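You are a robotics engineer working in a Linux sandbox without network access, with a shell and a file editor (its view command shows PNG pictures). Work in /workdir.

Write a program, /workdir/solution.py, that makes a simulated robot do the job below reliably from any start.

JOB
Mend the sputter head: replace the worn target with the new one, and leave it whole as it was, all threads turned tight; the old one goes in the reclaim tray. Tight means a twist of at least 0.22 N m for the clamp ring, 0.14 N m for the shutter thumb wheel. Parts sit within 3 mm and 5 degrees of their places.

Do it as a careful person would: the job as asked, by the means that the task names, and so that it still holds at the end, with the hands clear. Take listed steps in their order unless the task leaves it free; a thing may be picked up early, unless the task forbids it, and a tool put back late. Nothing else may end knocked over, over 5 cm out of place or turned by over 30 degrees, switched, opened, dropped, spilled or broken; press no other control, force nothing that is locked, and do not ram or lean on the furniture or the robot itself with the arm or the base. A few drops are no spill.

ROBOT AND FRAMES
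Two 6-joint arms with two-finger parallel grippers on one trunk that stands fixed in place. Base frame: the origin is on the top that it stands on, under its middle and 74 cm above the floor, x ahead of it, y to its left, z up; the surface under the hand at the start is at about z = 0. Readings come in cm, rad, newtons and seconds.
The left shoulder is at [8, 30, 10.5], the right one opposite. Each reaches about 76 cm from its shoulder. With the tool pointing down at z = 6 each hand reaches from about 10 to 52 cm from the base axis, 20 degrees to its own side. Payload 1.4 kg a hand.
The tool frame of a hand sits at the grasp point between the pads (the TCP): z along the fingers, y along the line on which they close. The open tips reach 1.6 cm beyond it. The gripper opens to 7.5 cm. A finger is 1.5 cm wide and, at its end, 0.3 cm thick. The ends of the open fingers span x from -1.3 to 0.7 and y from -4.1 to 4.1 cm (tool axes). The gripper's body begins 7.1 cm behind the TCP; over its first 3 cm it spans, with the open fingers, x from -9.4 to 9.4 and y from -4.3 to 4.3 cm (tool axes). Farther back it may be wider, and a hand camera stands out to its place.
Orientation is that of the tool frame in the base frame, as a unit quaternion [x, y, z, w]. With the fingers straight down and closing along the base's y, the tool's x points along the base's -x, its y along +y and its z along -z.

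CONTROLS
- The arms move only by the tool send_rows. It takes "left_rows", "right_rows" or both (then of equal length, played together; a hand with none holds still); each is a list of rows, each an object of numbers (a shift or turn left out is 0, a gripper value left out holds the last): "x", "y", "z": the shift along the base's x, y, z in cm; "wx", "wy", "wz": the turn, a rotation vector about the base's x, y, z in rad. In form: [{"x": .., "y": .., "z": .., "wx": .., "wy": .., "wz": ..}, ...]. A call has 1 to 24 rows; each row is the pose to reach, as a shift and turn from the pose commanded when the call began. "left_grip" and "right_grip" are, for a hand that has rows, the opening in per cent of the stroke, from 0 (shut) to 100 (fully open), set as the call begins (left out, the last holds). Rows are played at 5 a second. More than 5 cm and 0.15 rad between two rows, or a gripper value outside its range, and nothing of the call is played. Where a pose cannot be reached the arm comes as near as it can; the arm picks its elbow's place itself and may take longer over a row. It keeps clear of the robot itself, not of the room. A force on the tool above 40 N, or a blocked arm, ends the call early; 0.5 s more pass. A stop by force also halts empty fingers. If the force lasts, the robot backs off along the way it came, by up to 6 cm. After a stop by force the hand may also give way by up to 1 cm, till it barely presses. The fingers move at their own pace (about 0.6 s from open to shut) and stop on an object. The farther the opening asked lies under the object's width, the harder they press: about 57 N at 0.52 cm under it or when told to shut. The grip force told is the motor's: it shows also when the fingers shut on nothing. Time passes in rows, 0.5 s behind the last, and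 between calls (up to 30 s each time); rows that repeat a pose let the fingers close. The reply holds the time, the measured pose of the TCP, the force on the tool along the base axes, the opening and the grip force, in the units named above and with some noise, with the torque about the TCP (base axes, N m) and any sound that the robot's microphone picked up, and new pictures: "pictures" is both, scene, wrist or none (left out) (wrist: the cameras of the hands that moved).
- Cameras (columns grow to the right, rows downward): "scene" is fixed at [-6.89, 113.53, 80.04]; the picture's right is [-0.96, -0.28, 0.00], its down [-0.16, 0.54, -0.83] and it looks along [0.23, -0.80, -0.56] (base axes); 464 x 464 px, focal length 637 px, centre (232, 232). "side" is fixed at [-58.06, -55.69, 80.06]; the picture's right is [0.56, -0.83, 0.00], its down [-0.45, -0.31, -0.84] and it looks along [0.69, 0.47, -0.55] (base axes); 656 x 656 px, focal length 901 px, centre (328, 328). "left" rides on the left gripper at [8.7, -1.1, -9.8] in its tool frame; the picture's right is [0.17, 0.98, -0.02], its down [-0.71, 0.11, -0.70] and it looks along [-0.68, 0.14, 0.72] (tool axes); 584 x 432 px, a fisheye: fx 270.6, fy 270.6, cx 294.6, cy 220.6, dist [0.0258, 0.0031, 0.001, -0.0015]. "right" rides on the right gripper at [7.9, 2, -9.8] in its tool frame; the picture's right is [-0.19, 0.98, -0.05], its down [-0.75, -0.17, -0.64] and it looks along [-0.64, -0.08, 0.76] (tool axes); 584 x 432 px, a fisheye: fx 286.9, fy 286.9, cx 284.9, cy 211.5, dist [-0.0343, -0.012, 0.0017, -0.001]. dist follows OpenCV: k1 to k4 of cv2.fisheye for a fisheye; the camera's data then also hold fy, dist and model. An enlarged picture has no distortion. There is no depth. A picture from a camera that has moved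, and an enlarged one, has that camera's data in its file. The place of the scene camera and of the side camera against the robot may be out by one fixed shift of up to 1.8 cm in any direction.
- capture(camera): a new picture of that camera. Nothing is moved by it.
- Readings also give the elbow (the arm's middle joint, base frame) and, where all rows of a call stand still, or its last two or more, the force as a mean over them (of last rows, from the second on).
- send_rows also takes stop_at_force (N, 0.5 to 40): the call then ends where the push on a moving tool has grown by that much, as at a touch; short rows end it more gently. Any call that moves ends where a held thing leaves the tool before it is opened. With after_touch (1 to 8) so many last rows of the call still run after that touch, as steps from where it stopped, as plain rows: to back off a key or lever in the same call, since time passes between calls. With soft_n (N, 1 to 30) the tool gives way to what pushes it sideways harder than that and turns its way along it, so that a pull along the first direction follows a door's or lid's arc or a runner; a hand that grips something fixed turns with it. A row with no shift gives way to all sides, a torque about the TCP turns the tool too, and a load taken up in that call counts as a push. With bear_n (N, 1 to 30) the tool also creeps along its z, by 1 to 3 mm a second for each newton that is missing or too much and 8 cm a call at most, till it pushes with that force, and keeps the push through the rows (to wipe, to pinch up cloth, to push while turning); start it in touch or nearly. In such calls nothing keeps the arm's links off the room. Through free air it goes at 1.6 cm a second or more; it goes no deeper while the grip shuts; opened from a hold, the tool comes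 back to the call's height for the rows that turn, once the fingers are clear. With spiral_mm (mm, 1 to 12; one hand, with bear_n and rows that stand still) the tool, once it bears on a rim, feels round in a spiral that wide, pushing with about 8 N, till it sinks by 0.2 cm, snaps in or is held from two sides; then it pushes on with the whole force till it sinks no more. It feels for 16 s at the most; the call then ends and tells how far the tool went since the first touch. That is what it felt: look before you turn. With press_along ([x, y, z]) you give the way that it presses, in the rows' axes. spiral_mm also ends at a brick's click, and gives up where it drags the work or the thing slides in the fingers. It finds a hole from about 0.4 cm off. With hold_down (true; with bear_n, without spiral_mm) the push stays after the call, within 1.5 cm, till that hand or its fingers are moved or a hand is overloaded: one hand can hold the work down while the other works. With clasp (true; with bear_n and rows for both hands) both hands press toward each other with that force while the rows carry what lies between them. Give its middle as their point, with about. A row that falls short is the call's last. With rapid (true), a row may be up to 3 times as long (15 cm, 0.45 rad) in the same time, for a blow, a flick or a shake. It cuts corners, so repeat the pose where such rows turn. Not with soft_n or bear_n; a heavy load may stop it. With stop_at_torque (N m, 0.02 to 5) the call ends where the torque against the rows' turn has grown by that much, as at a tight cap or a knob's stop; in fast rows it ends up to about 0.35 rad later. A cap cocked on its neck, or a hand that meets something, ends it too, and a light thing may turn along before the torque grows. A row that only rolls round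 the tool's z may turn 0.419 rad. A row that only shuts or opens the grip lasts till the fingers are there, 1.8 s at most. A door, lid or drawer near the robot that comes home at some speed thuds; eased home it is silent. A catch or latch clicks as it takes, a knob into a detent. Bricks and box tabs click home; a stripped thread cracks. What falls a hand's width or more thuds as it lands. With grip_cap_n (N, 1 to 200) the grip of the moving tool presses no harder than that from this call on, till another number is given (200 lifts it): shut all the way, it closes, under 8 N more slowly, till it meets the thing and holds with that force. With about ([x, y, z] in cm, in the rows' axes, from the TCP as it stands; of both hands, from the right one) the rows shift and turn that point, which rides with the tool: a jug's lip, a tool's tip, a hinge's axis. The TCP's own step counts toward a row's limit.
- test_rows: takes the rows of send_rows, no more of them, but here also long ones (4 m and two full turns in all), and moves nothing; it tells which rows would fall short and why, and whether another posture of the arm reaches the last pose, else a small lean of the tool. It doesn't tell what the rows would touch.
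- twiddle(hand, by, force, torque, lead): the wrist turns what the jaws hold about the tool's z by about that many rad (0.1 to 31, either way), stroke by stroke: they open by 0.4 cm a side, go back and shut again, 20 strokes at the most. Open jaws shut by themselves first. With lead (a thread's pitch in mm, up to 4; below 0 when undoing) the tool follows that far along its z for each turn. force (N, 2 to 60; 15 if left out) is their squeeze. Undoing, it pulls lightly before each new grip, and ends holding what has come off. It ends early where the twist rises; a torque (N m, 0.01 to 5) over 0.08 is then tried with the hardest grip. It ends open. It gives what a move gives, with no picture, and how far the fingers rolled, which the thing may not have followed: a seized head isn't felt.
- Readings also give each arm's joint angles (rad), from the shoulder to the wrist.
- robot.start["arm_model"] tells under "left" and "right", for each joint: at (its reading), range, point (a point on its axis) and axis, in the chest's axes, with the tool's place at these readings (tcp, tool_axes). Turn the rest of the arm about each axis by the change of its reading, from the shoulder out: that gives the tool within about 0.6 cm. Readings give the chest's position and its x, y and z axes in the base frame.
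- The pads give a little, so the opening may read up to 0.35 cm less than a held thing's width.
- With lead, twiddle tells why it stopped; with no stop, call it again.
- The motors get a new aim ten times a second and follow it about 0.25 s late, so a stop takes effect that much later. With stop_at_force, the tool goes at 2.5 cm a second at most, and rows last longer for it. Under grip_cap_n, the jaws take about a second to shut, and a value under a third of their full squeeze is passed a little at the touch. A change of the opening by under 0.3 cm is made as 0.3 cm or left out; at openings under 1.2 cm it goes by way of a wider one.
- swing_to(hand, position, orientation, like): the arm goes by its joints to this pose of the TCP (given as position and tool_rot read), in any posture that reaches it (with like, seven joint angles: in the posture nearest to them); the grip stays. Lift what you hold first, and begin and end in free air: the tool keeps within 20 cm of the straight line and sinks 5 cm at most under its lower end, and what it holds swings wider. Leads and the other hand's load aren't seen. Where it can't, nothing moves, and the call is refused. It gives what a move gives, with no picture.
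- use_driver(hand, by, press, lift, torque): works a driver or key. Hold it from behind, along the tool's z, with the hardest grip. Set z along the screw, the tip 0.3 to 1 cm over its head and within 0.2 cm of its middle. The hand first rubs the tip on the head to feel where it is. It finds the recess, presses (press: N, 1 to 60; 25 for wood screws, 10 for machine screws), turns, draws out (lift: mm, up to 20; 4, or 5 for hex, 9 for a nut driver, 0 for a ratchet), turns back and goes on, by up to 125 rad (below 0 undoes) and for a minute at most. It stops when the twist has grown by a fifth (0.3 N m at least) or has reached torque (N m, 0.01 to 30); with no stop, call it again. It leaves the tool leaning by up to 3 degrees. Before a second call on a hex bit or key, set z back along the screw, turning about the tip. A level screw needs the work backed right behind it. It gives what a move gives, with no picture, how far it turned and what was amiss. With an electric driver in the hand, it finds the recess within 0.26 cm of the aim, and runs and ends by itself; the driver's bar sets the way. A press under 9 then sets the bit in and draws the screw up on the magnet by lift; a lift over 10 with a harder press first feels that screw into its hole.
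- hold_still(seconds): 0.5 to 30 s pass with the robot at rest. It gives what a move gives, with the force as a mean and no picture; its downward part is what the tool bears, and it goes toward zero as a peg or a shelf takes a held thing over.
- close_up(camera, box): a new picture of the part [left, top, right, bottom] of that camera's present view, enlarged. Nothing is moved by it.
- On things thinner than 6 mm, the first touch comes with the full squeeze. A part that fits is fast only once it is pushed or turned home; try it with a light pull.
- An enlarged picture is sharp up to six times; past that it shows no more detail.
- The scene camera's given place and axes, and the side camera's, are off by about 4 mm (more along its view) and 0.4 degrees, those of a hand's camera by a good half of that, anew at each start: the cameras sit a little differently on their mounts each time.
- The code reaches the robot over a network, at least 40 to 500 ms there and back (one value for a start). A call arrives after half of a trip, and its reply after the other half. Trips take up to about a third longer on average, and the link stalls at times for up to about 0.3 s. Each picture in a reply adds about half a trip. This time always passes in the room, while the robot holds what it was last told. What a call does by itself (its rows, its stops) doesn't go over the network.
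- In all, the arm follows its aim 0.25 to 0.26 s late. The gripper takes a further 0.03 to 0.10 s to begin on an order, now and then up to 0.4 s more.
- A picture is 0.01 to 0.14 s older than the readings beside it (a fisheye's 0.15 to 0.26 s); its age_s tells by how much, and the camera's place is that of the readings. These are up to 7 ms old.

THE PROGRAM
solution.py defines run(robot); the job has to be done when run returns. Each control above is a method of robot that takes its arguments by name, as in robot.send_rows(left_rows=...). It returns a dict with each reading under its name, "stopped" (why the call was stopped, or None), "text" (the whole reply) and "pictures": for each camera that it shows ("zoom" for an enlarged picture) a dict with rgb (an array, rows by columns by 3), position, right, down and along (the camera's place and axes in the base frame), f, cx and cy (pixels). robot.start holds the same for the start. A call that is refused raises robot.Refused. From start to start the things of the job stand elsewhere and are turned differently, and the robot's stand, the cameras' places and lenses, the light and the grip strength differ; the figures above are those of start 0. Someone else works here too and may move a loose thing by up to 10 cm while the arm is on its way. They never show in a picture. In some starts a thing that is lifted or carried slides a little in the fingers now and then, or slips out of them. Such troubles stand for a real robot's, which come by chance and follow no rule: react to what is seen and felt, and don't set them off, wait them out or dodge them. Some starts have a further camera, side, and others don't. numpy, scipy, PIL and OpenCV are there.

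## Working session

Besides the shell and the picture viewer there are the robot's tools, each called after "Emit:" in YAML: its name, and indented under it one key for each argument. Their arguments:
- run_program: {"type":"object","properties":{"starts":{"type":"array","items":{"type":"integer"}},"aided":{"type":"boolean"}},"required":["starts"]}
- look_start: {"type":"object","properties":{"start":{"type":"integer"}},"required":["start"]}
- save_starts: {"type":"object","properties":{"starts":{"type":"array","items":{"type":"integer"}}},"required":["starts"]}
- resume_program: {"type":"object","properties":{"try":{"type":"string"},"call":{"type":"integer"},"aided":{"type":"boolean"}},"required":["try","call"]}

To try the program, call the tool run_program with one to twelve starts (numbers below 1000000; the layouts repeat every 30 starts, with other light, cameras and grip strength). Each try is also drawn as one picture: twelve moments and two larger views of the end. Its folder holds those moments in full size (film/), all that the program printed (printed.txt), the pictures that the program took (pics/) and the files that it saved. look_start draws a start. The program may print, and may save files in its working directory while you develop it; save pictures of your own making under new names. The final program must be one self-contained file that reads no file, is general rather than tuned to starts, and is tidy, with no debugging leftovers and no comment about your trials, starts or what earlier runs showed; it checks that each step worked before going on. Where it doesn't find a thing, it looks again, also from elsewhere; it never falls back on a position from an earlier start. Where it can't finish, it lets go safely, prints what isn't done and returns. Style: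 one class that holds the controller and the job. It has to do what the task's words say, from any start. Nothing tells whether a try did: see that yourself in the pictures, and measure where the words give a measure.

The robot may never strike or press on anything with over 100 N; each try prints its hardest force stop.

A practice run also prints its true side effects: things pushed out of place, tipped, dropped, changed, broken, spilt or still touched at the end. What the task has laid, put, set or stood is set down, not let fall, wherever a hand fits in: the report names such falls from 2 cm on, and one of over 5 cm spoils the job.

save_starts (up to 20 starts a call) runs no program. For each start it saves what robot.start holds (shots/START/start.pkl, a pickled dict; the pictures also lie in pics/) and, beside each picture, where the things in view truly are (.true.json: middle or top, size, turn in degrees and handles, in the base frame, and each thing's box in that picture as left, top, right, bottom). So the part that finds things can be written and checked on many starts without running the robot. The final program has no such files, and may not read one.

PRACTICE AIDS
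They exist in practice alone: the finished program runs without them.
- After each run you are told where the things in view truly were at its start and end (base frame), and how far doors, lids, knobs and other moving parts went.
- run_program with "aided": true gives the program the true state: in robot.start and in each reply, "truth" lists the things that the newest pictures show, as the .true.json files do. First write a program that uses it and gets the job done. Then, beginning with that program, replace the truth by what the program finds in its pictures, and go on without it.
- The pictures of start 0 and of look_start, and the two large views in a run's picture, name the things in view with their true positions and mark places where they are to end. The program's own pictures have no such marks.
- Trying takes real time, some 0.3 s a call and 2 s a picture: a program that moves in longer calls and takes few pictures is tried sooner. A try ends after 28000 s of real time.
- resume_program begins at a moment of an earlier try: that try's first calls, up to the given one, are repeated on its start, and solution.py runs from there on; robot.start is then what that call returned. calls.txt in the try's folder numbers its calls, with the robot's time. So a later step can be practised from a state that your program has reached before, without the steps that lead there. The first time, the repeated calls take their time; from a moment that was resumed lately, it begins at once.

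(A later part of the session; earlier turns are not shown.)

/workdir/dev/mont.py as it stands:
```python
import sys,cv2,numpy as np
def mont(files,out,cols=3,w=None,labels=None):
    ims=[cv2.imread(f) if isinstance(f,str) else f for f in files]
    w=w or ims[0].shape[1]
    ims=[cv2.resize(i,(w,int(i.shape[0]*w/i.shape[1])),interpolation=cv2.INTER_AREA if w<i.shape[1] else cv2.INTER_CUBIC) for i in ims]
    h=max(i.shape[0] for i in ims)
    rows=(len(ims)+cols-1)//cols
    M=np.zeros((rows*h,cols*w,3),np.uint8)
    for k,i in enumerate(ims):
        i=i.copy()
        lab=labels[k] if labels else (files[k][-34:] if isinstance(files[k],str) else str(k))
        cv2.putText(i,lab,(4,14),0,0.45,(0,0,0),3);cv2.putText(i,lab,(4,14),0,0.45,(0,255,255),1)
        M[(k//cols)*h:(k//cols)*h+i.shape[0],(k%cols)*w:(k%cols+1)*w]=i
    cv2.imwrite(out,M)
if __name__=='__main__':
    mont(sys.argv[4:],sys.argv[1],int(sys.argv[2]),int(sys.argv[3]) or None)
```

```bash
cd /workdir && cat src/60_steps.py src/70_find.py src/80_job.py
```

```text
    # ---------------------------------------------------------------- handling parts

    def use(self, hand):
        """Send the other hand to rest, and let this one learn its errors if it hasn't yet."""
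        if self.hand not in (None, hand):
            self.travel(self.hand, self.rest_pose(self.hand))
        self.hand = hand
        for roll, back in ((0, 5), (1.3, 0), (-1.3, 0)) if self.arms[hand].looks < 2 else ():
            out = self.state[:2] - SHOULDER[hand][:2]
            height = self.state[2] + POST_TOP * self.size + 3 + back / 2
            self.travel(hand, self.high_pose(hand, np.arctan2(out[1], out[0]),
                                             np.clip(norm(out) - back, 18, 36), roll, height), OPEN)
            self.look_at_head(hand)
        self.require(self.arms[hand].looks >= 2, f"the {hand} camera can't make out the head")
        return hand

    def choose_hand(self, place, merit):
        """Use the hand with the best merit; the nearer one and the one at work come first."""
        return self.use(max(HANDS, key=lambda hand: min(merit(hand), 0.7) + 0.1 * (hand == self.hand)
                            - 0.01 * max(25, norm(place[:2, 3] - SHOULDER[hand][:2]))))

    def place_of(self, name):
        return self.seat(name) if name in self.mounted else self.lying[name]

    def height_of(self, name):
        return max(solid.high for solid in PARTS[name].shape) * self.size

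    def way_out(self, name, pose):
        """How far a part at this pose has to rise to come clear of its seat."""
        off = (pose - self.seat(name))[:3, 3]
        return max(0, PARTS[name].clear * self.size - off[2]) if norm(off[:2]) < 1 else 0

    def hover_height(self, name, pose):
        """How far above its grip the fingertips are clear of a part, and of the stud."""
        top = max(self.height_of(name), self.way_out(name, pose))
        return top - PARTS[name].tips * self.size + 1.2

    def inspect(self, hand, name):
        """Look at a part from near by to learn just where it is."""
        if name in self.mounted:
            self.watch_head(hand)
        else:
            doubt = [0.5, 0.5, 0.25, 0.03, 0.03, 0.08]
            pose = self.look_at_part(hand, name, self.lying[name], doubt, 1.8)
            self.require(pose is not None, f"the {name} isn't where it was")
            self.lying[name] = pose

    def feel_top(self, hand, name, hold):
        """Touch a part's top with the fingertips, to learn how far they are from the camera."""
        part = PARTS[name]
        touch = self.place_of(name) @ raised(inv(hold), self.height_of(name) - part.tips * self.size)
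        self.play(hand, [self.aimed(hand)] * 2, 0.62 * part.width * self.size)
        self.settle(hand, raised(touch, 0.8), 0.15)
        self.move(hand, raised(self.aimed(hand), -1.6), 0.3)
        top = apply(inv(self.camera(hand)) @ touch, (0, 0, TIP))

        def misfit(state):
            tip = apply(self.tool(hand, state), (0.2, 0, TIP))
            return (tip - apply(self.camera(hand, state), top))[2:]

        if abs(misfit(self.state)[0]) < 0.75:
            self.learn(hand, misfit, np.eye(1) * 0.04 ** 2)
        self.arms[hand].felt = True
        self.move(hand, raised(touch, 1.2))
        self.set_fingers(hand, self.opening(name))

    def reach_for(self, hand, name, grip):
        """Put the open fingers round a part."""
        before = self.place_of(name)
        hold, hover = inv(grip) @ before, self.hover_height(name, before)
        self.travel(hand, before @ raised(inv(hold), hover + 0.3), self.opening(name))
        self.inspect(hand, name)
        self.require(norm(between(before, self.place_of(name))[:3]) < 2.5, f"the {name} has moved")
        if not self.arms[hand].felt:
            self.feel_top(hand, name, hold)
            self.inspect(hand, name)
        self.settle(hand, self.place_of(name) @ raised(inv(hold), hover - 0.7), 0.2)
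        self.settle(hand, self.place_of(name) @ inv(hold), 0.08, 3)

    def grips(self, hand, name):
        """Whether the shut fingers are as far apart as this part is wide."""
        return -0.5 < self.arms[hand].gap - PARTS[name].width * self.size < 0.2

    def grasp(self, hand, name, force):
        self.set_fingers(hand, 0, force)
        self.require(self.grips(hand, name), f"the fingers missed the {name}")

    def lift(self, hand, name, pose):
        """Raise the part, which the fingers have at this pose, clear of where it was."""
        arm = self.arms[hand]
        arm.held, arm.hold = name, inv(self.tool(hand)) @ pose
        self.lying.pop(name, None)
        self.mounted = [other for other in self.mounted if other != name]
        self.move(hand, raised(self.tool(hand), self.way_out(name, pose) + 1.6), 0.4)
        self.look_at_load(hand)
        self.require(not self.way_out(name, self.load(hand)), f"the {name} is stuck")

    def pick(self, name, goal):
        """Take a part off the head or the table with a hand that can bring it to goal."""
        source = self.place_of(name)
        hand = self.choose_hand(source, lambda hand: self.plan_grip(hand, name, source, goal)[1])
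        grip, merit = self.plan_grip(hand, name, self.place_of(name), goal)
        self.require(merit > -0.1, f"the {name} is out of reach")
        self.reach_for(hand, name, grip)
        pushed_on = name == "shield" and name in self.mounted
        self.grasp(hand, name, 200 if pushed_on else CARRY_GRIP)
        hold = inv(self.tool(hand)) @ self.place_of(name)
        if pushed_on:
            self.strain(hand, 1, "pop")
        self.lift(hand, name, self.tool(hand) @ hold)
        return hand

    def strain(self, hand, way, sound):
        """Pull (way 1) or push (-1) harder and harder. Tells whether a push fit gave this sound."""
        start = self.tool(hand)
        for lead in np.arange(0.4, 5, 0.4):
            self.play(hand, [raised(start, way * lead)], grip_cap_n=200)
            if sound in self.reply["text"]:
                return True
            if -way * self.reply[hand + "_wrist_force"][2] > 30 or (self.tool(hand) - start)[2, 3] > 1:
                break
        return False

    def let_go(self, hand):
        """Open the fingers where they are and draw them up."""
        arm = self.arms[hand]
        name, pose, arm.held = arm.held, self.load(hand), None
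        self.lying[name] = pose
        self.withdraw(hand, name)

    def withdraw(self, hand, name):
        self.play(hand, [self.tool(hand)] * 3, self.opening(name))
        self.move(hand, raised(self.tool(hand), self.hover_height(name, self.place_of(name))), 0.7)

    def set_down(self, hand, place):
        """Stand the held part at a place."""
        arm = self.arms[hand]
        self.travel(hand, raised(place @ inv(arm.hold), 1.5))
        self.look_at_load(hand)
        self.settle(hand, raised(place @ inv(arm.hold), -0.35), tries=1)
        self.let_go(hand)

    def insert(self, hand):
        """Lower the held part onto its seat, or onto the start of its thread."""
        arm = self.arms[hand]
        name = arm.held
        clear = PARTS[name].clear * self.size
        home = 0.18 + THREAD_DEPTH * (name in THREADS)
        turn = inv(self.seat(name)) @ self.plan_turn(hand, self.seat(name), clear + 0.5)

        def above(level):
            return raised(self.seat(name) @ turn @ inv(arm.hold), level)

        def height():
            return (self.load(hand) - self.seat(name))[2, 3]

        self.travel(hand, above(clear + 1.5))
        for _ in range(3):
            self.look_at_load(hand)
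            self.settle(hand, above(clear + 0.7), 0.15)
            self.watch_head(hand)
            self.settle(hand, above(clear + 0.4), tries=1)
            self.settle(hand, above(clear + 0.2), 0.04)
            self.move(hand, raised(self.aimed(hand), -min(0.9, clear + 0.55)), 0.25)
            for _ in range(5):
                before = height()
                if home < before < clear - 0.3:
                    self.settle(hand, above(max(before - 2.0, -0.3)), tries=1)
                if height() < home:
                    return
                if height() > before - 0.5:
                    self.wiggle(hand, above(height() - 0.5))
                    if height() < home + 0.17:
                        return
                    if height() > before - 0.15:
                        break
            self.move(hand, above(clear + 1.5), 0.5)
        raise RuntimeError(f"the {name} doesn't go onto its seat")

    def wiggle(self, hand, pose):
        """Circle round a pose, wider and wider, so that a part on a rim finds its way in."""
        angles = np.arange(1, 23) * 0.8
        steps = [0.025 * a * np.array([np.cos(a), np.sin(a), 0, 0, 0, 0.2 * np.sin(0.6 * a)])
                 for a in angles]
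        self.play(hand, [nudged(pose, step) for step in steps] + [pose])

    def note(self, name, pose):
        """Keep where a part was seen: on its seat, or anywhere else."""
        off = inv(self.seat(name)) @ pose
        self.lying.pop(name, None)
        self.mounted = [other for other in self.mounted if other != name]
        if (norm(off[:2, 3]) < 0.25 and abs(off[2, 3]) < 0.25 + THREAD_DEPTH * (name in THREADS)
                and tilt(off) < 0.07 and (name != "shutter" or abs(heading(off)) < 0.08)):
            self.mounted.append(name)
        else:
            self.lying[name] = pose

    def check_seat(self, hand, name):
        """Look whether a part sits in its place. Gives how high above it it is."""
        self.look_at_head(hand)
        pose = self.look_at_part(hand, name, self.seat(name), [0.1, 0.1, 0.3, 0.05, 0.05, 0.05])
        self.require(pose is not None, f"the {name} isn't on the head")
        self.note(name, pose)
        self.require(name in self.mounted, f"the {name} sits askew")
        return (pose - self.seat(name))[2, 3]

    # ---------------------------------------------------------------- threads

    def hand_for_thread(self, name):
        def merit(hand):
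            plan = self.plan_strokes(hand, name)
            return (plan.high - plan.low) / 4

        hand = self.choose_hand(self.seat(name), merit)
        self.require(merit(hand) > 0.1, f"there is no room to turn the {name}")
        return hand, self.plan_strokes(hand, name)

    def round_part(self, name, lean, yaw, rise):
        """The tool pose that grips a threaded part which is so high above its seat."""
        return self.grip_pose(name, raised(frame(self.seat(name)[:3, 3]), rise), yaw, lean)

    def stroke(self, name, lean, start, end, rise, pace):
        yaws = np.linspace(start, end, int(np.ceil(abs(end - start) / pace)) + 1)
        return [self.round_part(name, lean, yaw, rise) for yaw in yaws]

    def swing_back(self, hand, name, poses):
        """Open the fingers and go round the part for a new grip."""
        self.play(hand, [self.tool(hand)] * 3 + poses[1:], self.opening(name), rapid=True)
        self.watch_head(hand)

    def unscrew(self, name):
        """Turn a threaded part until it comes free, and lift it off."""
        hand, plan = self.hand_for_thread(name)
        span = plan.high - plan.low
        self.reach_for(hand, name, self.round_part(name, plan.lean, plan.low, 0))
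        for turns in np.arange(0, 2 * THREADS[name].turns + 2, span / (2 * np.pi)):
            rise = min(PITCH * turns, THREAD_DEPTH)
            self.settle(hand, self.round_part(name, plan.lean, plan.low, rise), 0.15, 1)
            self.grasp(hand, name, CARRY_GRIP if turns else 200)
            level = self.tool(hand)[2, 3]
            loose = plan.low + (0 if turns else 0.35)
            if not turns:
                yaw = self.state[3]
                self.play(hand, self.stroke(name, plan.lean, plan.low, loose, rise, 0.06))
                self.watch_head(hand)
                self.require(self.state[3] - yaw < 0.15, f"the head turns with the {name}")
            self.play(hand, self.stroke(name, plan.lean, loose, plan.high, rise + 0.15, 0.3), rapid=True)
            for pull in (0.6, 1.3) if turns + span / (2 * np.pi) > THREADS[name].turns + 0.2 else ():
                self.play(hand, [self.round_part(name, plan.lean, plan.high, rise + pull)] * 2)
                risen = self.tool(hand)[2, 3] - level
                if risen > 0.85:
                    self.lift(hand, name, raised(self.seat(name), rise + risen))
                    return hand
                if risen < 0.25:
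                    break
            self.swing_back(hand, name, self.stroke(name, plan.lean, plan.high, plan.low, rise, 0.3))
        raise RuntimeError(f"the {name} doesn't come off")

    def tighten(self, name):
        """Run a threaded part down, trying before each stroke whether it bears and turns tight."""
        hand, plan = self.hand_for_thread(name)
        thread, turns = THREADS[name], 0.0

        def yaw():
            return plan.high - 2 + wrapped(heading(self.tool(hand)) - plan.high + 2)

        self.reach_for(hand, name, self.round_part(name, plan.lean, plan.high, 0.25))
        for _ in range(4 + int(4 * np.pi * thread.turns / (plan.high - plan.low))):
            rise = max(0.25 - PITCH * turns, 0)
            self.settle(hand, self.round_part(name, plan.lean, plan.high, rise), 0.15, 1)
            self.grasp(hand, name, 200)
            if self.twist(hand, name):
                self.withdraw(hand, name)
                self.require(self.check_seat(hand, name) < 0.25, f"the {name} jams on its thread")
                return
            self.play(hand, self.stroke(name, plan.lean, yaw(), plan.low, rise - 0.3, 0.2),
                      grip_cap_n=thread.grip, stop_at_torque=0.22, rapid=True)
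            turns += (plan.high - yaw()) / (2 * np.pi)
            self.swing_back(hand, name, self.stroke(name, plan.lean, yaw(), plan.high, rise, 0.3))
        raise RuntimeError(f"the {name} doesn't come tight")

    def twist(self, hand, name):
        """Turn the gripped part on in small steps while it resists. Tells whether it is tight."""
        start, torques = self.aimed(hand), [0, 0]
        for angle in np.arange(0.05, 0.66, 0.04):
            self.play(hand, [swung(start, self.seat(name)[:3, 3], (0, 0, -angle))])
            torques.append(self.reply[hand + "_ft_torque"][2])
            if np.mean(torques[-3:]) > THREADS[name].tight:
                return True
            if angle > 0.15 and max(torques[-2:]) < 0.17:
                break
        return False

    # ---------------------------------------------------------------- finding things

    def look_round(self, hand):
        """Pictures of the table from above the hand's resting place."""
        views = []
        side = np.sign(SHOULDER[hand][1])
        for bearing, roll in ((0, -1.2), (0, 1.2), (0.35, 0)):
            self.travel(hand, self.high_pose(hand, side * bearing, 19, side * roll), OPEN)
            views.append(self.picture(hand))
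        return views

    # ---------------------------------------------------------------- the job

    def take_off(self, name):
        """Take a part off the head and stand it on the table."""
        place = self.place_of(name)
        if norm(place[:2, 3] - self.state[:2]) < 10 * self.size:
            screwed = name in THREADS and name in self.mounted
            hand = self.unscrew(name) if screwed else self.pick(name, place)
            self.set_down(hand, self.plan_parking(hand))

    def discard(self, name):
        """Lay a part in the reclaim tray."""
        hand = self.pick(name, self.tray)
        self.travel(hand, raised(self.plan_turn(hand, self.tray, 3) @ inv(self.arms[hand].hold), 6))
        self.look_at_tray(hand)
        self.set_down(hand, self.plan_turn(hand, self.tray, 3))
        self.inspect(hand, name)

    def put_on(self, name):
        """Put a part in its place on the head."""
        if name not in self.mounted:
            hand = self.pick(name, self.seat(name))
            self.insert(hand)
            if name == "shield":
                self.strain(hand, -1, "click")
                self.move(hand, self.tool(hand))
            self.let_go(hand)
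            self.check_seat(hand, name)
        if name in THREADS:
            self.tighten(name)

    def recover(self, name):
        """After a setback: empty the hand, get it clear and see where the part is now."""
        hand, arm = self.hand, self.arms[self.hand]
        held, arm.held = arm.held, None
        self.play(hand, [self.tool(hand)] * 4)
        if held and self.grips(hand, held):
            arm.held = held
            self.set_down(hand, self.plan_parking(hand))
        else:
            if held:
                self.lying[held] = self.load(hand)
            self.withdraw(hand, name)
        self.search(hand, name)

    def persist(self, step, name):
        """Do a step, beginning it anew after each setback."""
        for attempts_left in range(5, -1, -1):
            try:
                return step(name)
            except RuntimeError as trouble:
                if not attempts_left:
                    raise
                print(f"Trying again: {trouble}.")
            self.recover(name)

    def steps(self):
        covers = ["thumb wheel", "friction collar", "shutter", "shield", "clamp ring"]
        return ([(self.take_off, name) for name in covers] + [(self.discard, "worn target")]
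                + [(self.put_on, name) for name in ["new target"] + covers[::-1]])
```

```bash
cd /workdir && cat dev/wrap.py dev/ed.py dev/build.sh
```

```text
"""Development wrapper: logging, overlays, checkpoints."""
import sys,pickle,os,time,traceback
import numpy as np,cv2
from job import *
np.set_printoptions(precision=2,suppress=True,linewidth=220)
def overlay(j,view,shape,pose,size,z=1):
    im=cv2.resize(np.clip(view.image[...,::-1],0,255).astype(np.uint8),None,fx=z,fy=z,interpolation=cv2.INTER_CUBIC)
    P,D=j.edges(view,shape,pose,size)
    if len(P):
        uv,n,_=j.across(view,pose,P,D);d,w=j.nearest_edges(view,uv,n,1.2)
        for p,a in zip(uv,w): cv2.circle(im,tuple(np.round(((p+0.5)*z-0.5)*16).astype(int)),14,(0,255,0) if a>0.3 else (0,0,255),-1,cv2.LINE_AA,4)
    return im
class Proxy:
    def __init__(s,robot): s.r=robot;s.start=robot.start;s.Refused=robot.Refused;s.n=0;s.truth={};s.t=0;s.f=open('calls.log','w');s.take(robot.start)
    def take(s,r):
        s.now={t['name']:t for t in r.get('truth',[])};s.truth.update(s.now)
    def __getattr__(s,name):
        def f(**kw):
            r=getattr(s.r,name)(**kw);s.n+=1;s.take(r);s.t=r.get('t',s.t)
            h=next((h for h in HANDS if h+'_rows' in kw),None)
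            o={k:(len(v) if k.endswith('rows') else (round(v,2) if isinstance(v,float) else v)) for k,v in kw.items()}
            line=f"#{s.n} t={s.t} {name} {o}"
            if h:
                extra=[l for l in r['text'].split('\n') if not l.startswith(('left_','right_','chest','t:','left joints allow','right joints allow'))]
                line+=f" p={r[h+'_position']} F={r[h+'_wrist_force']} T={r[h+'_ft_torque']} gap={r[h+'_finger_gap']}/{r[h+'_grasp_force']} q6={r[h+'_joint angles'][6]} {extra or ''}"
            s.f.write(line+'\n');s.f.flush()
            return r
        return f
class Dev(SputterHeadJob):
    def __init__(s,robot,resume=None):
        p=Proxy(robot)
        if resume:
            d=pickle.load(open('/workdir/runs/'+resume,'rb'));p.start=d.pop('_start');p.n=d.pop('_n');s.__dict__.update(d);s.robot=p
        else: super().__init__(p)
        os.makedirs('fits',exist_ok=True)
    def log(s,*a):
        a=[round(float(x),3) if isinstance(x,(float,np.floating)) else x for x in a]
        with open('log.txt','a') as f: print(f'#{s.robot.n} t={s.robot.t}',*a,file=f)
    def checkpoint(s,tag=''):
        d={k:v for k,v in s.__dict__.items() if k!='robot'};d['_start']=s.robot.start;d['_n']=s.robot.n
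        pickle.dump(d,open(f'ck{s.robot.n}.pkl','wb'));s.log('CHECKPOINT',tag)
    def fit(s,view,shape,guess,doubt,size=None):
        f=super().fit(view,shape,guess,doubt,size);size=size or s.size
        name=next((n for n,p in PARTS.items() if p.shape is shape),'head' if len(shape)>6 else 'other').split()[-1]
        d=between(guess,f.pose);s.log('  fit',name,f.score,'d',d[:3],np.degrees(d[3:]).round(1))
        base=f'fits/{s.robot.n:04d}_{name}'
        if os.path.exists(base+'.jpg'):
            if f.score<s.best_score: return f
        s.best_score=f.score
        cv2.imwrite(base+'.jpg',overlay(s,view,shape,f.pose,size))
        v={**vars(view),'fields':{},'image':cv2.imencode('.jpg',np.clip(view.image[...,::-1]+.5,0,255).astype(np.uint8),[1,97,cv2.IMWRITE_JPEG_SAMPLING_FACTOR,cv2.IMWRITE_JPEG_SAMPLING_FACTOR_444])[1]}
        pickle.dump(dict(view=v,name=name,mounted=list(s.mounted),guess=guess,doubt=doubt,size=size,pose=f.pose,score=f.score,truth=s.robot.now,head=s.head(),tools={h:s.tool(h) for h in HANDS},gaps={h:s.arms[h].gap for h in HANDS}),open(base+'.pkl','wb'))
        return f
    def settle(s,hand,pose,within=0.05,tries=5):
        n=s.robot.n;super().settle(hand,pose,within,tries);e=between(pose,s.tool(hand));a=s.arms[hand]
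        s.log('  settle',s.robot.n-n,e[:3],np.degrees(e[3:]).round(1),*(['load-seat',(s.load(hand)-s.seat(a.held))[:3,3],s.true(a.held)] if a.held else []))
    def wiggle(s,hand,pose):
        super().wiggle(hand,pose);a=s.arms[hand];s.log('  WIGGLE',(s.load(hand)-s.seat(a.held))[:3,3],s.true(a.held))
    def true(s,key):
        key={'shutter':'shutter$'}.get(key,key)
        t=next((t for n,t in s.robot.now.items() if key in n+'$'),None)
        return t and (t['centre'],t.get('yaw'),t.get('tilt'),t.get('foot_top_z'))
    def cheat(s):
        f=s.robot.truth['head flange'];s.state[:5]=f['centre'][:2]+[f['foot_top_z'][0],np.radians(f['yaw']),(f['size'][0]+f['size'][2])/27.5]
def _traced(name):
    def f(s,*a,**k):
        r=getattr(SputterHeadJob,name)(s,*a,**k)
        s.log(name,*[x for x in a if isinstance(x,str)],'->',r if isinstance(r,(bool,np.bool_,str,Record)) else (round(float(r[1]),2) if isinstance(r,tuple) else ''),*[s.true(x) for x in a if isinstance(x,str) and x in PARTS])
        return r
    setattr(Dev,name,f)
for _n in ('pick','insert','set_down','feel_top','use','plan_grip','plan_strokes','unscrew','tighten','search','seated'):
    if hasattr(SputterHeadJob,_n): _traced(_n)
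def load_fit(path):
    d=pickle.load(open(path,'rb'));v=Record(**d['view']);v.image=cv2.imdecode(v.image,1)[...,::-1].astype(np.float32).copy();d['view']=v;return Record(**d)
class Exp(Dev):
    """Hand-driven helpers for exploring."""
    h='left';L=0.12
    def home(j,p): return np.arctan2(*(SHOULDER[j.h]-p)[1::-1])
    def tip(j): return apply(j.aimed(j.h),(0,0,TIP))
    def zoom(j,tag,pts,cam=None):
        v=j.picture(cam or j.h,pts);cv2.imwrite(f'z_{j.robot.n:03d}_{tag}.png',np.clip(v.image[...,::-1],0,255).astype(np.uint8))
        vv={**vars(v),'fields':{}};pickle.dump(dict(view=vv,head=j.head(),size=j.size,tool=j.tool(j.h),gap=j.arms[j.h].gap,truth=j.robot.now),open(f'z_{j.robot.n:03d}_{tag}.pkl','wb'))
    def xpark(j,name,xy,dy=0):
        h=j.h;L=j.L;arm=j.arms[h];arm.held=name
        j.look_at_load(h)
        up=j.tip()[2]-j.load(h)[2,3];j.log('tips above foot',up)
        p=j.tip();p[2]=j.state[2]+13.5+up;j.move(h,raised(j.aimed(h),p[2]-j.tip()[2]),1)
        p[:2]=xy;y=j.home(p)+dy
        j.move(h,j.hand_pose(p,y,L),2)
        p[2]=j.state[2]+up+0.8
        j.move(h,j.hand_pose(p,y,L),2);j.look_at_load(h)
        p[2]-=1.2
        j.move(h,j.hand_pose(p,y,L),0.3);j.log('down',j.load(h)[:3,3],j.state[2],j.true(name))
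        j.lying[name]=j.load(h);j.set_fingers(h,arm.gap+1.3);arm.held=None
        j.move(h,raised(j.aimed(h),3));j.zoom(name.split()[-1],j.hull_points(PARTS[name].shape,j.lying[name],0.5));j.log('parked',j.true(name))
        p[2]=j.state[2]+14;j.move(h,j.hand_pose(p,y,L),2)
        j.checkpoint(name+' parked')
    def xtake(j,name,dy,lift):
        h=j.h;L=j.L;arm=j.arms[h]
        part=PARTS[name];p=j.seat(name)[:3,3];y=j.home(p)+dy
        def at(z): return j.hand_pose(j.seat(name)[:3,3]+[0,0,part.tips*j.size+z],y,L)
        j.move(h,j.hand_pose(np.r_[p[:2],j.state[2]+14],y,L),2,gap=min(7.5,part.width+1.4));j.look_at_head(h)
        j.move(h,at(2.5),1);j.look_at_head(h)
        j.zoom('on_'+name.split()[-1],j.hull_points(part.shape,j.seat(name),.5))
        j.move(h,at(0),0.5);j.set_fingers(h,0,25)
        arm.hold=inv(j.tool(h))@j.seat(name);arm.held=name;j.mounted.remove(name)
        j.log('grip',name,arm.gap,between(at(0),j.tool(h))[:3])
        j.move(h,at(lift),0.4);j.log('lifted',between(at(lift),j.tool(h))[:3],j.true(name))

import copy
class Aided(Dev):
    def sight(s):
        s.robot.truth={}
        for c in s.robot.start['pictures']: s.robot.capture(camera=c)
    def tpose(s,key):
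        key={'shutter':'shutter$'}.get(key,key)
        t=next((t for n,t in s.robot.truth.items() if key in n+'$'),None)
        if t is None: return None
        f=s.robot.truth['head flange'];d=s.state[:3]-np.r_[f['centre'][:2],f['foot_top_z'][0]]
        if norm(d)>2: d*=0
        p=frame(np.r_[t['centre'][:2],t['foot_top_z'][0]]+d,(0,0,np.radians(t['yaw'])))
        if key=='shutter$': p=p@frame((3.83*s.size,0,0))
        return p
    def survey(s):
        for h in HANDS: s.move(h,raised(s.tool(h),6),2)
        rec=[]
        pic=s.picture
        def keep(c,points=None):
            v=pic(c,points);rec.append(dict(cam=c,view=v,truth=s.robot.now,arm=copy.deepcopy(s.arms.get(c))));return v
        s.picture=keep
        for h in HANDS: s.look_round(h)
        for c in s.robot.start['pictures']:
            if c not in HANDS: s.picture(c)
        del s.picture
        for r in rec: r['view']={**vars(r['view']),'fields':{},'image':np.clip(r['view'].image+.5,0,255).astype(np.uint8)}
        s.cheat()
        T=s.robot.truth
        free=np.ones(MAP_SIZE,np.uint8)
        for n,t in T.items():
            if 'corners' in t: P=np.array(t['corners'])[:,:2]
            elif 'centre' in t and 'size' in t: P=apply(frame(t['centre'],(0,0,np.radians(t['yaw']))),np.array([[1,1,0],[1,-1,0],[-1,-1,0],[-1,1,0]])*t['size']/2)[:,:2]
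            else: continue
            cv2.fillPoly(free,[np.round((P-MAP_CORNER)/MAP_CELL)[:,::-1].astype(np.int32)],0)
        if T['head flange']['centre'][0]>30 and T['reclaim tray']['centre'][0]>50: free[:,:60]=0
        free[:15]=0
        s.free=cv2.distanceTransform(free,cv2.DIST_L2,5)*MAP_CELL
        s.tray=raised(s.tpose('tray'),0.4);s.lying['new target']=s.tpose('new target')
        s.use(min(HANDS,key=lambda h:norm(s.state[:2]-SHOULDER[h][:2])))
        pickle.dump(dict(rec=rec,truth=T,state=s.state,doubt=s.doubt),open('survey.pkl','wb'))
    def look_at_tray(s,hand):
        s.sight();p=raised(s.tpose('tray'),0.4);s.log('tray',(p-s.tray)[:3,3]);s.tray=p
        v=s.picture(hand,apply(p,[(x,y,z) for x in(-8,8) for y in(-7,7) for z in(0,2)]))
        pickle.dump(dict(view={**vars(v),'image':np.clip(v.image+.5,0,255).astype(np.uint8)},tray=p,truth=s.robot.truth,covers=s.parts_about()),open('tray.pkl','wb'))
    def search(s,hand,name):
        s.sight();f=s.robot.truth['head flange']
        if norm(s.state[:2]-f['centre'][:2])>2: s.log('HEAD MOVED');s.state[:2]=f['centre'][:2];s.state[3]=np.radians(f['yaw']);s.doubt[[0,1,3],[0,1,3]]+=[1,1,.01]
        p=s.tpose(name);s.require(p is not None,'lost');s.robot.now=s.robot.truth
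        s.log('SEARCH',name,'thought',s.place_of(name)[:3,3],'true',s.true(name),'flange',s.true('flange'));print('SEARCH',name,s.place_of(name)[:3,3],s.true(name))
        s.note(name,p)
def drive(j,first=0,last=99,survey=True):
    try:
        if survey: j.survey()
        for i,(step,name) in list(enumerate(j.steps()))[first:last]:
            j.checkpoint(f'step {i} {step.__name__} {name} flange {j.true("flange")}')
            j.persist(step,name)
        j.travel(j.hand,j.rest_pose(j.hand));print('DONE',j.robot.t)
    except RuntimeError as e: print('FAILED',e,j.robot.n);j.log('FAILED',e)
    except Exception: print(traceback.format_exc()[-1200:])
def _recover(s,name):
    s.log('RECOVER',name,s.last_trouble);s.checkpoint('recover '+name);print('at',s.robot.n);SputterHeadJob.recover(s,name)
def _require(s,c,t):
    if not c: s.last_trouble=t;raise RuntimeError(t)
def _twist(s,hand,name):
    n=s.robot.n;a=s.true(name);r=SputterHeadJob.twist(s,hand,name);s.log('twist',name,r,s.robot.n-n,'steps',a,s.true(name),s.true('flange'),s.true('shutter'));return r
def _swing(s,hand,name,poses):
    s.log('  stroke',name,s.reply['stopped'] and 'STOP',s.reply[hand+'_ft_torque'],s.true(name),s.true('flange'));SputterHeadJob.swing_back(s,hand,name,poses)
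def _seat(s,hand,name):
    r=SputterHeadJob.check_seat(s,hand,name);s.log('check_seat',name,r,s.true(name),s.true('flange'));return r
Dev.recover=_recover;Dev.require=_require;Dev.twist=_twist;Dev.swing_back=_swing;Dev.check_seat=_seat
def _strain(s,hand,way,sound):
    n=s.robot.n;r=SputterHeadJob.strain(s,hand,way,sound);s.log('strain',sound,r,s.robot.n-n,'steps',s.true('shield'),s.true('flange'));return r
Dev.strain=_strain
def overtorque(j):
    name='thumb wheel';hand,plan=j.hand_for_thread(name)
    j.reach_for(hand,name,j.round_part(name,plan.lean,plan.high-1,0));j.grasp(hand,name,200);S=j.aimed(hand)
    for a in np.arange(0.05,0.7,0.04):
        j.play(hand,[swung(S,j.seat(name)[:3,3],(0,0,-a))]);j.log('over',a,j.reply[hand+'_ft_torque'][2],j.true(name)[1],j.true('flange')[1],j.true('shutter'),'crack' in j.reply['text'])
    j.withdraw(hand,name)
def edit(path,*pairs):
    p='/workdir/src/'+path if not path.startswith('/') else path
    s=open(p).read()
    for a,b in zip(pairs[::2],pairs[1::2]):
        assert s.count(a)==1,(s.count(a),a)
        s=s.replace(a,b)
    open(p,'w').write(s)
def method(path,name,text):
    """replace a whole method"""
    import re
    p='/workdir/src/'+path;s=open(p).read()
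    m=re.search(r'(    @\w+\n)?    def '+name+r'\(.*?(?=\n    def |\n    @|\n    # ---|\Z)',s,re.S)
    s=s[:m.start()]+text.strip('\n')+'\n'+s[m.end():] if text else s[:m.start()]+s[m.end()+1:]
    if not s.endswith('\n\n'): s=s.rstrip('\n')+'\n\n'
    open(p,'w').write(s)
#!/bin/bash
cd /workdir && cat src/[0-9]*.py > dev/job.py
```

```bash
cd /workdir && ls runs | tail -40; ls shots/0 shots/0/pics; for i in $(seq 0 29); do echo -n "$i:$(ls shots/$i/pics | grep -c 'side.png') "; done; echo; python3 dev/mont.py v/a.jpg 5 400 $(for i in $(seq 0 14); do echo shots/$i/pics/000_scene.png; done); python3 dev/mont.py v/b.jpg 5 400 $(for i in $(seq 15 29); do echo shots/$i/pics/000_scene.png; done)
```

```text
003_start15
004_start0
005_start0
006_start17
006_start2
006_start30
007_start0
008_start0
009_start0
010_start0
011_start0
012_start0
013_start0
014_start0
015_start0
016_start0
017_start0
017_start2
018_start0
019_start1
019_start10
019_start14
019_start2
019_start21
019_start26
019_start29
019_start3
020_start0
020_start2
020_start3
shots/0:
pics
start.pkl

shots/0/pics:
000_left.json
000_left.png
000_left.true.json
000_right.json
000_right.png
000_right.true.json
000_scene.json
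000_scene.png
000_scene.true.json
000_side.json
000_side.png
000_side.true.json
0:1 1:1 2:1 3:1 4:1 5:1 6:1 7:1 8:1 9:1 10:1 11:1 12:1 13:1 14:1 15:1 16:1 17:1 18:1 19:1 20:1 21:1 22:1 23:1 24:1 25:1 26:1 27:1 28:1 29:1 
```

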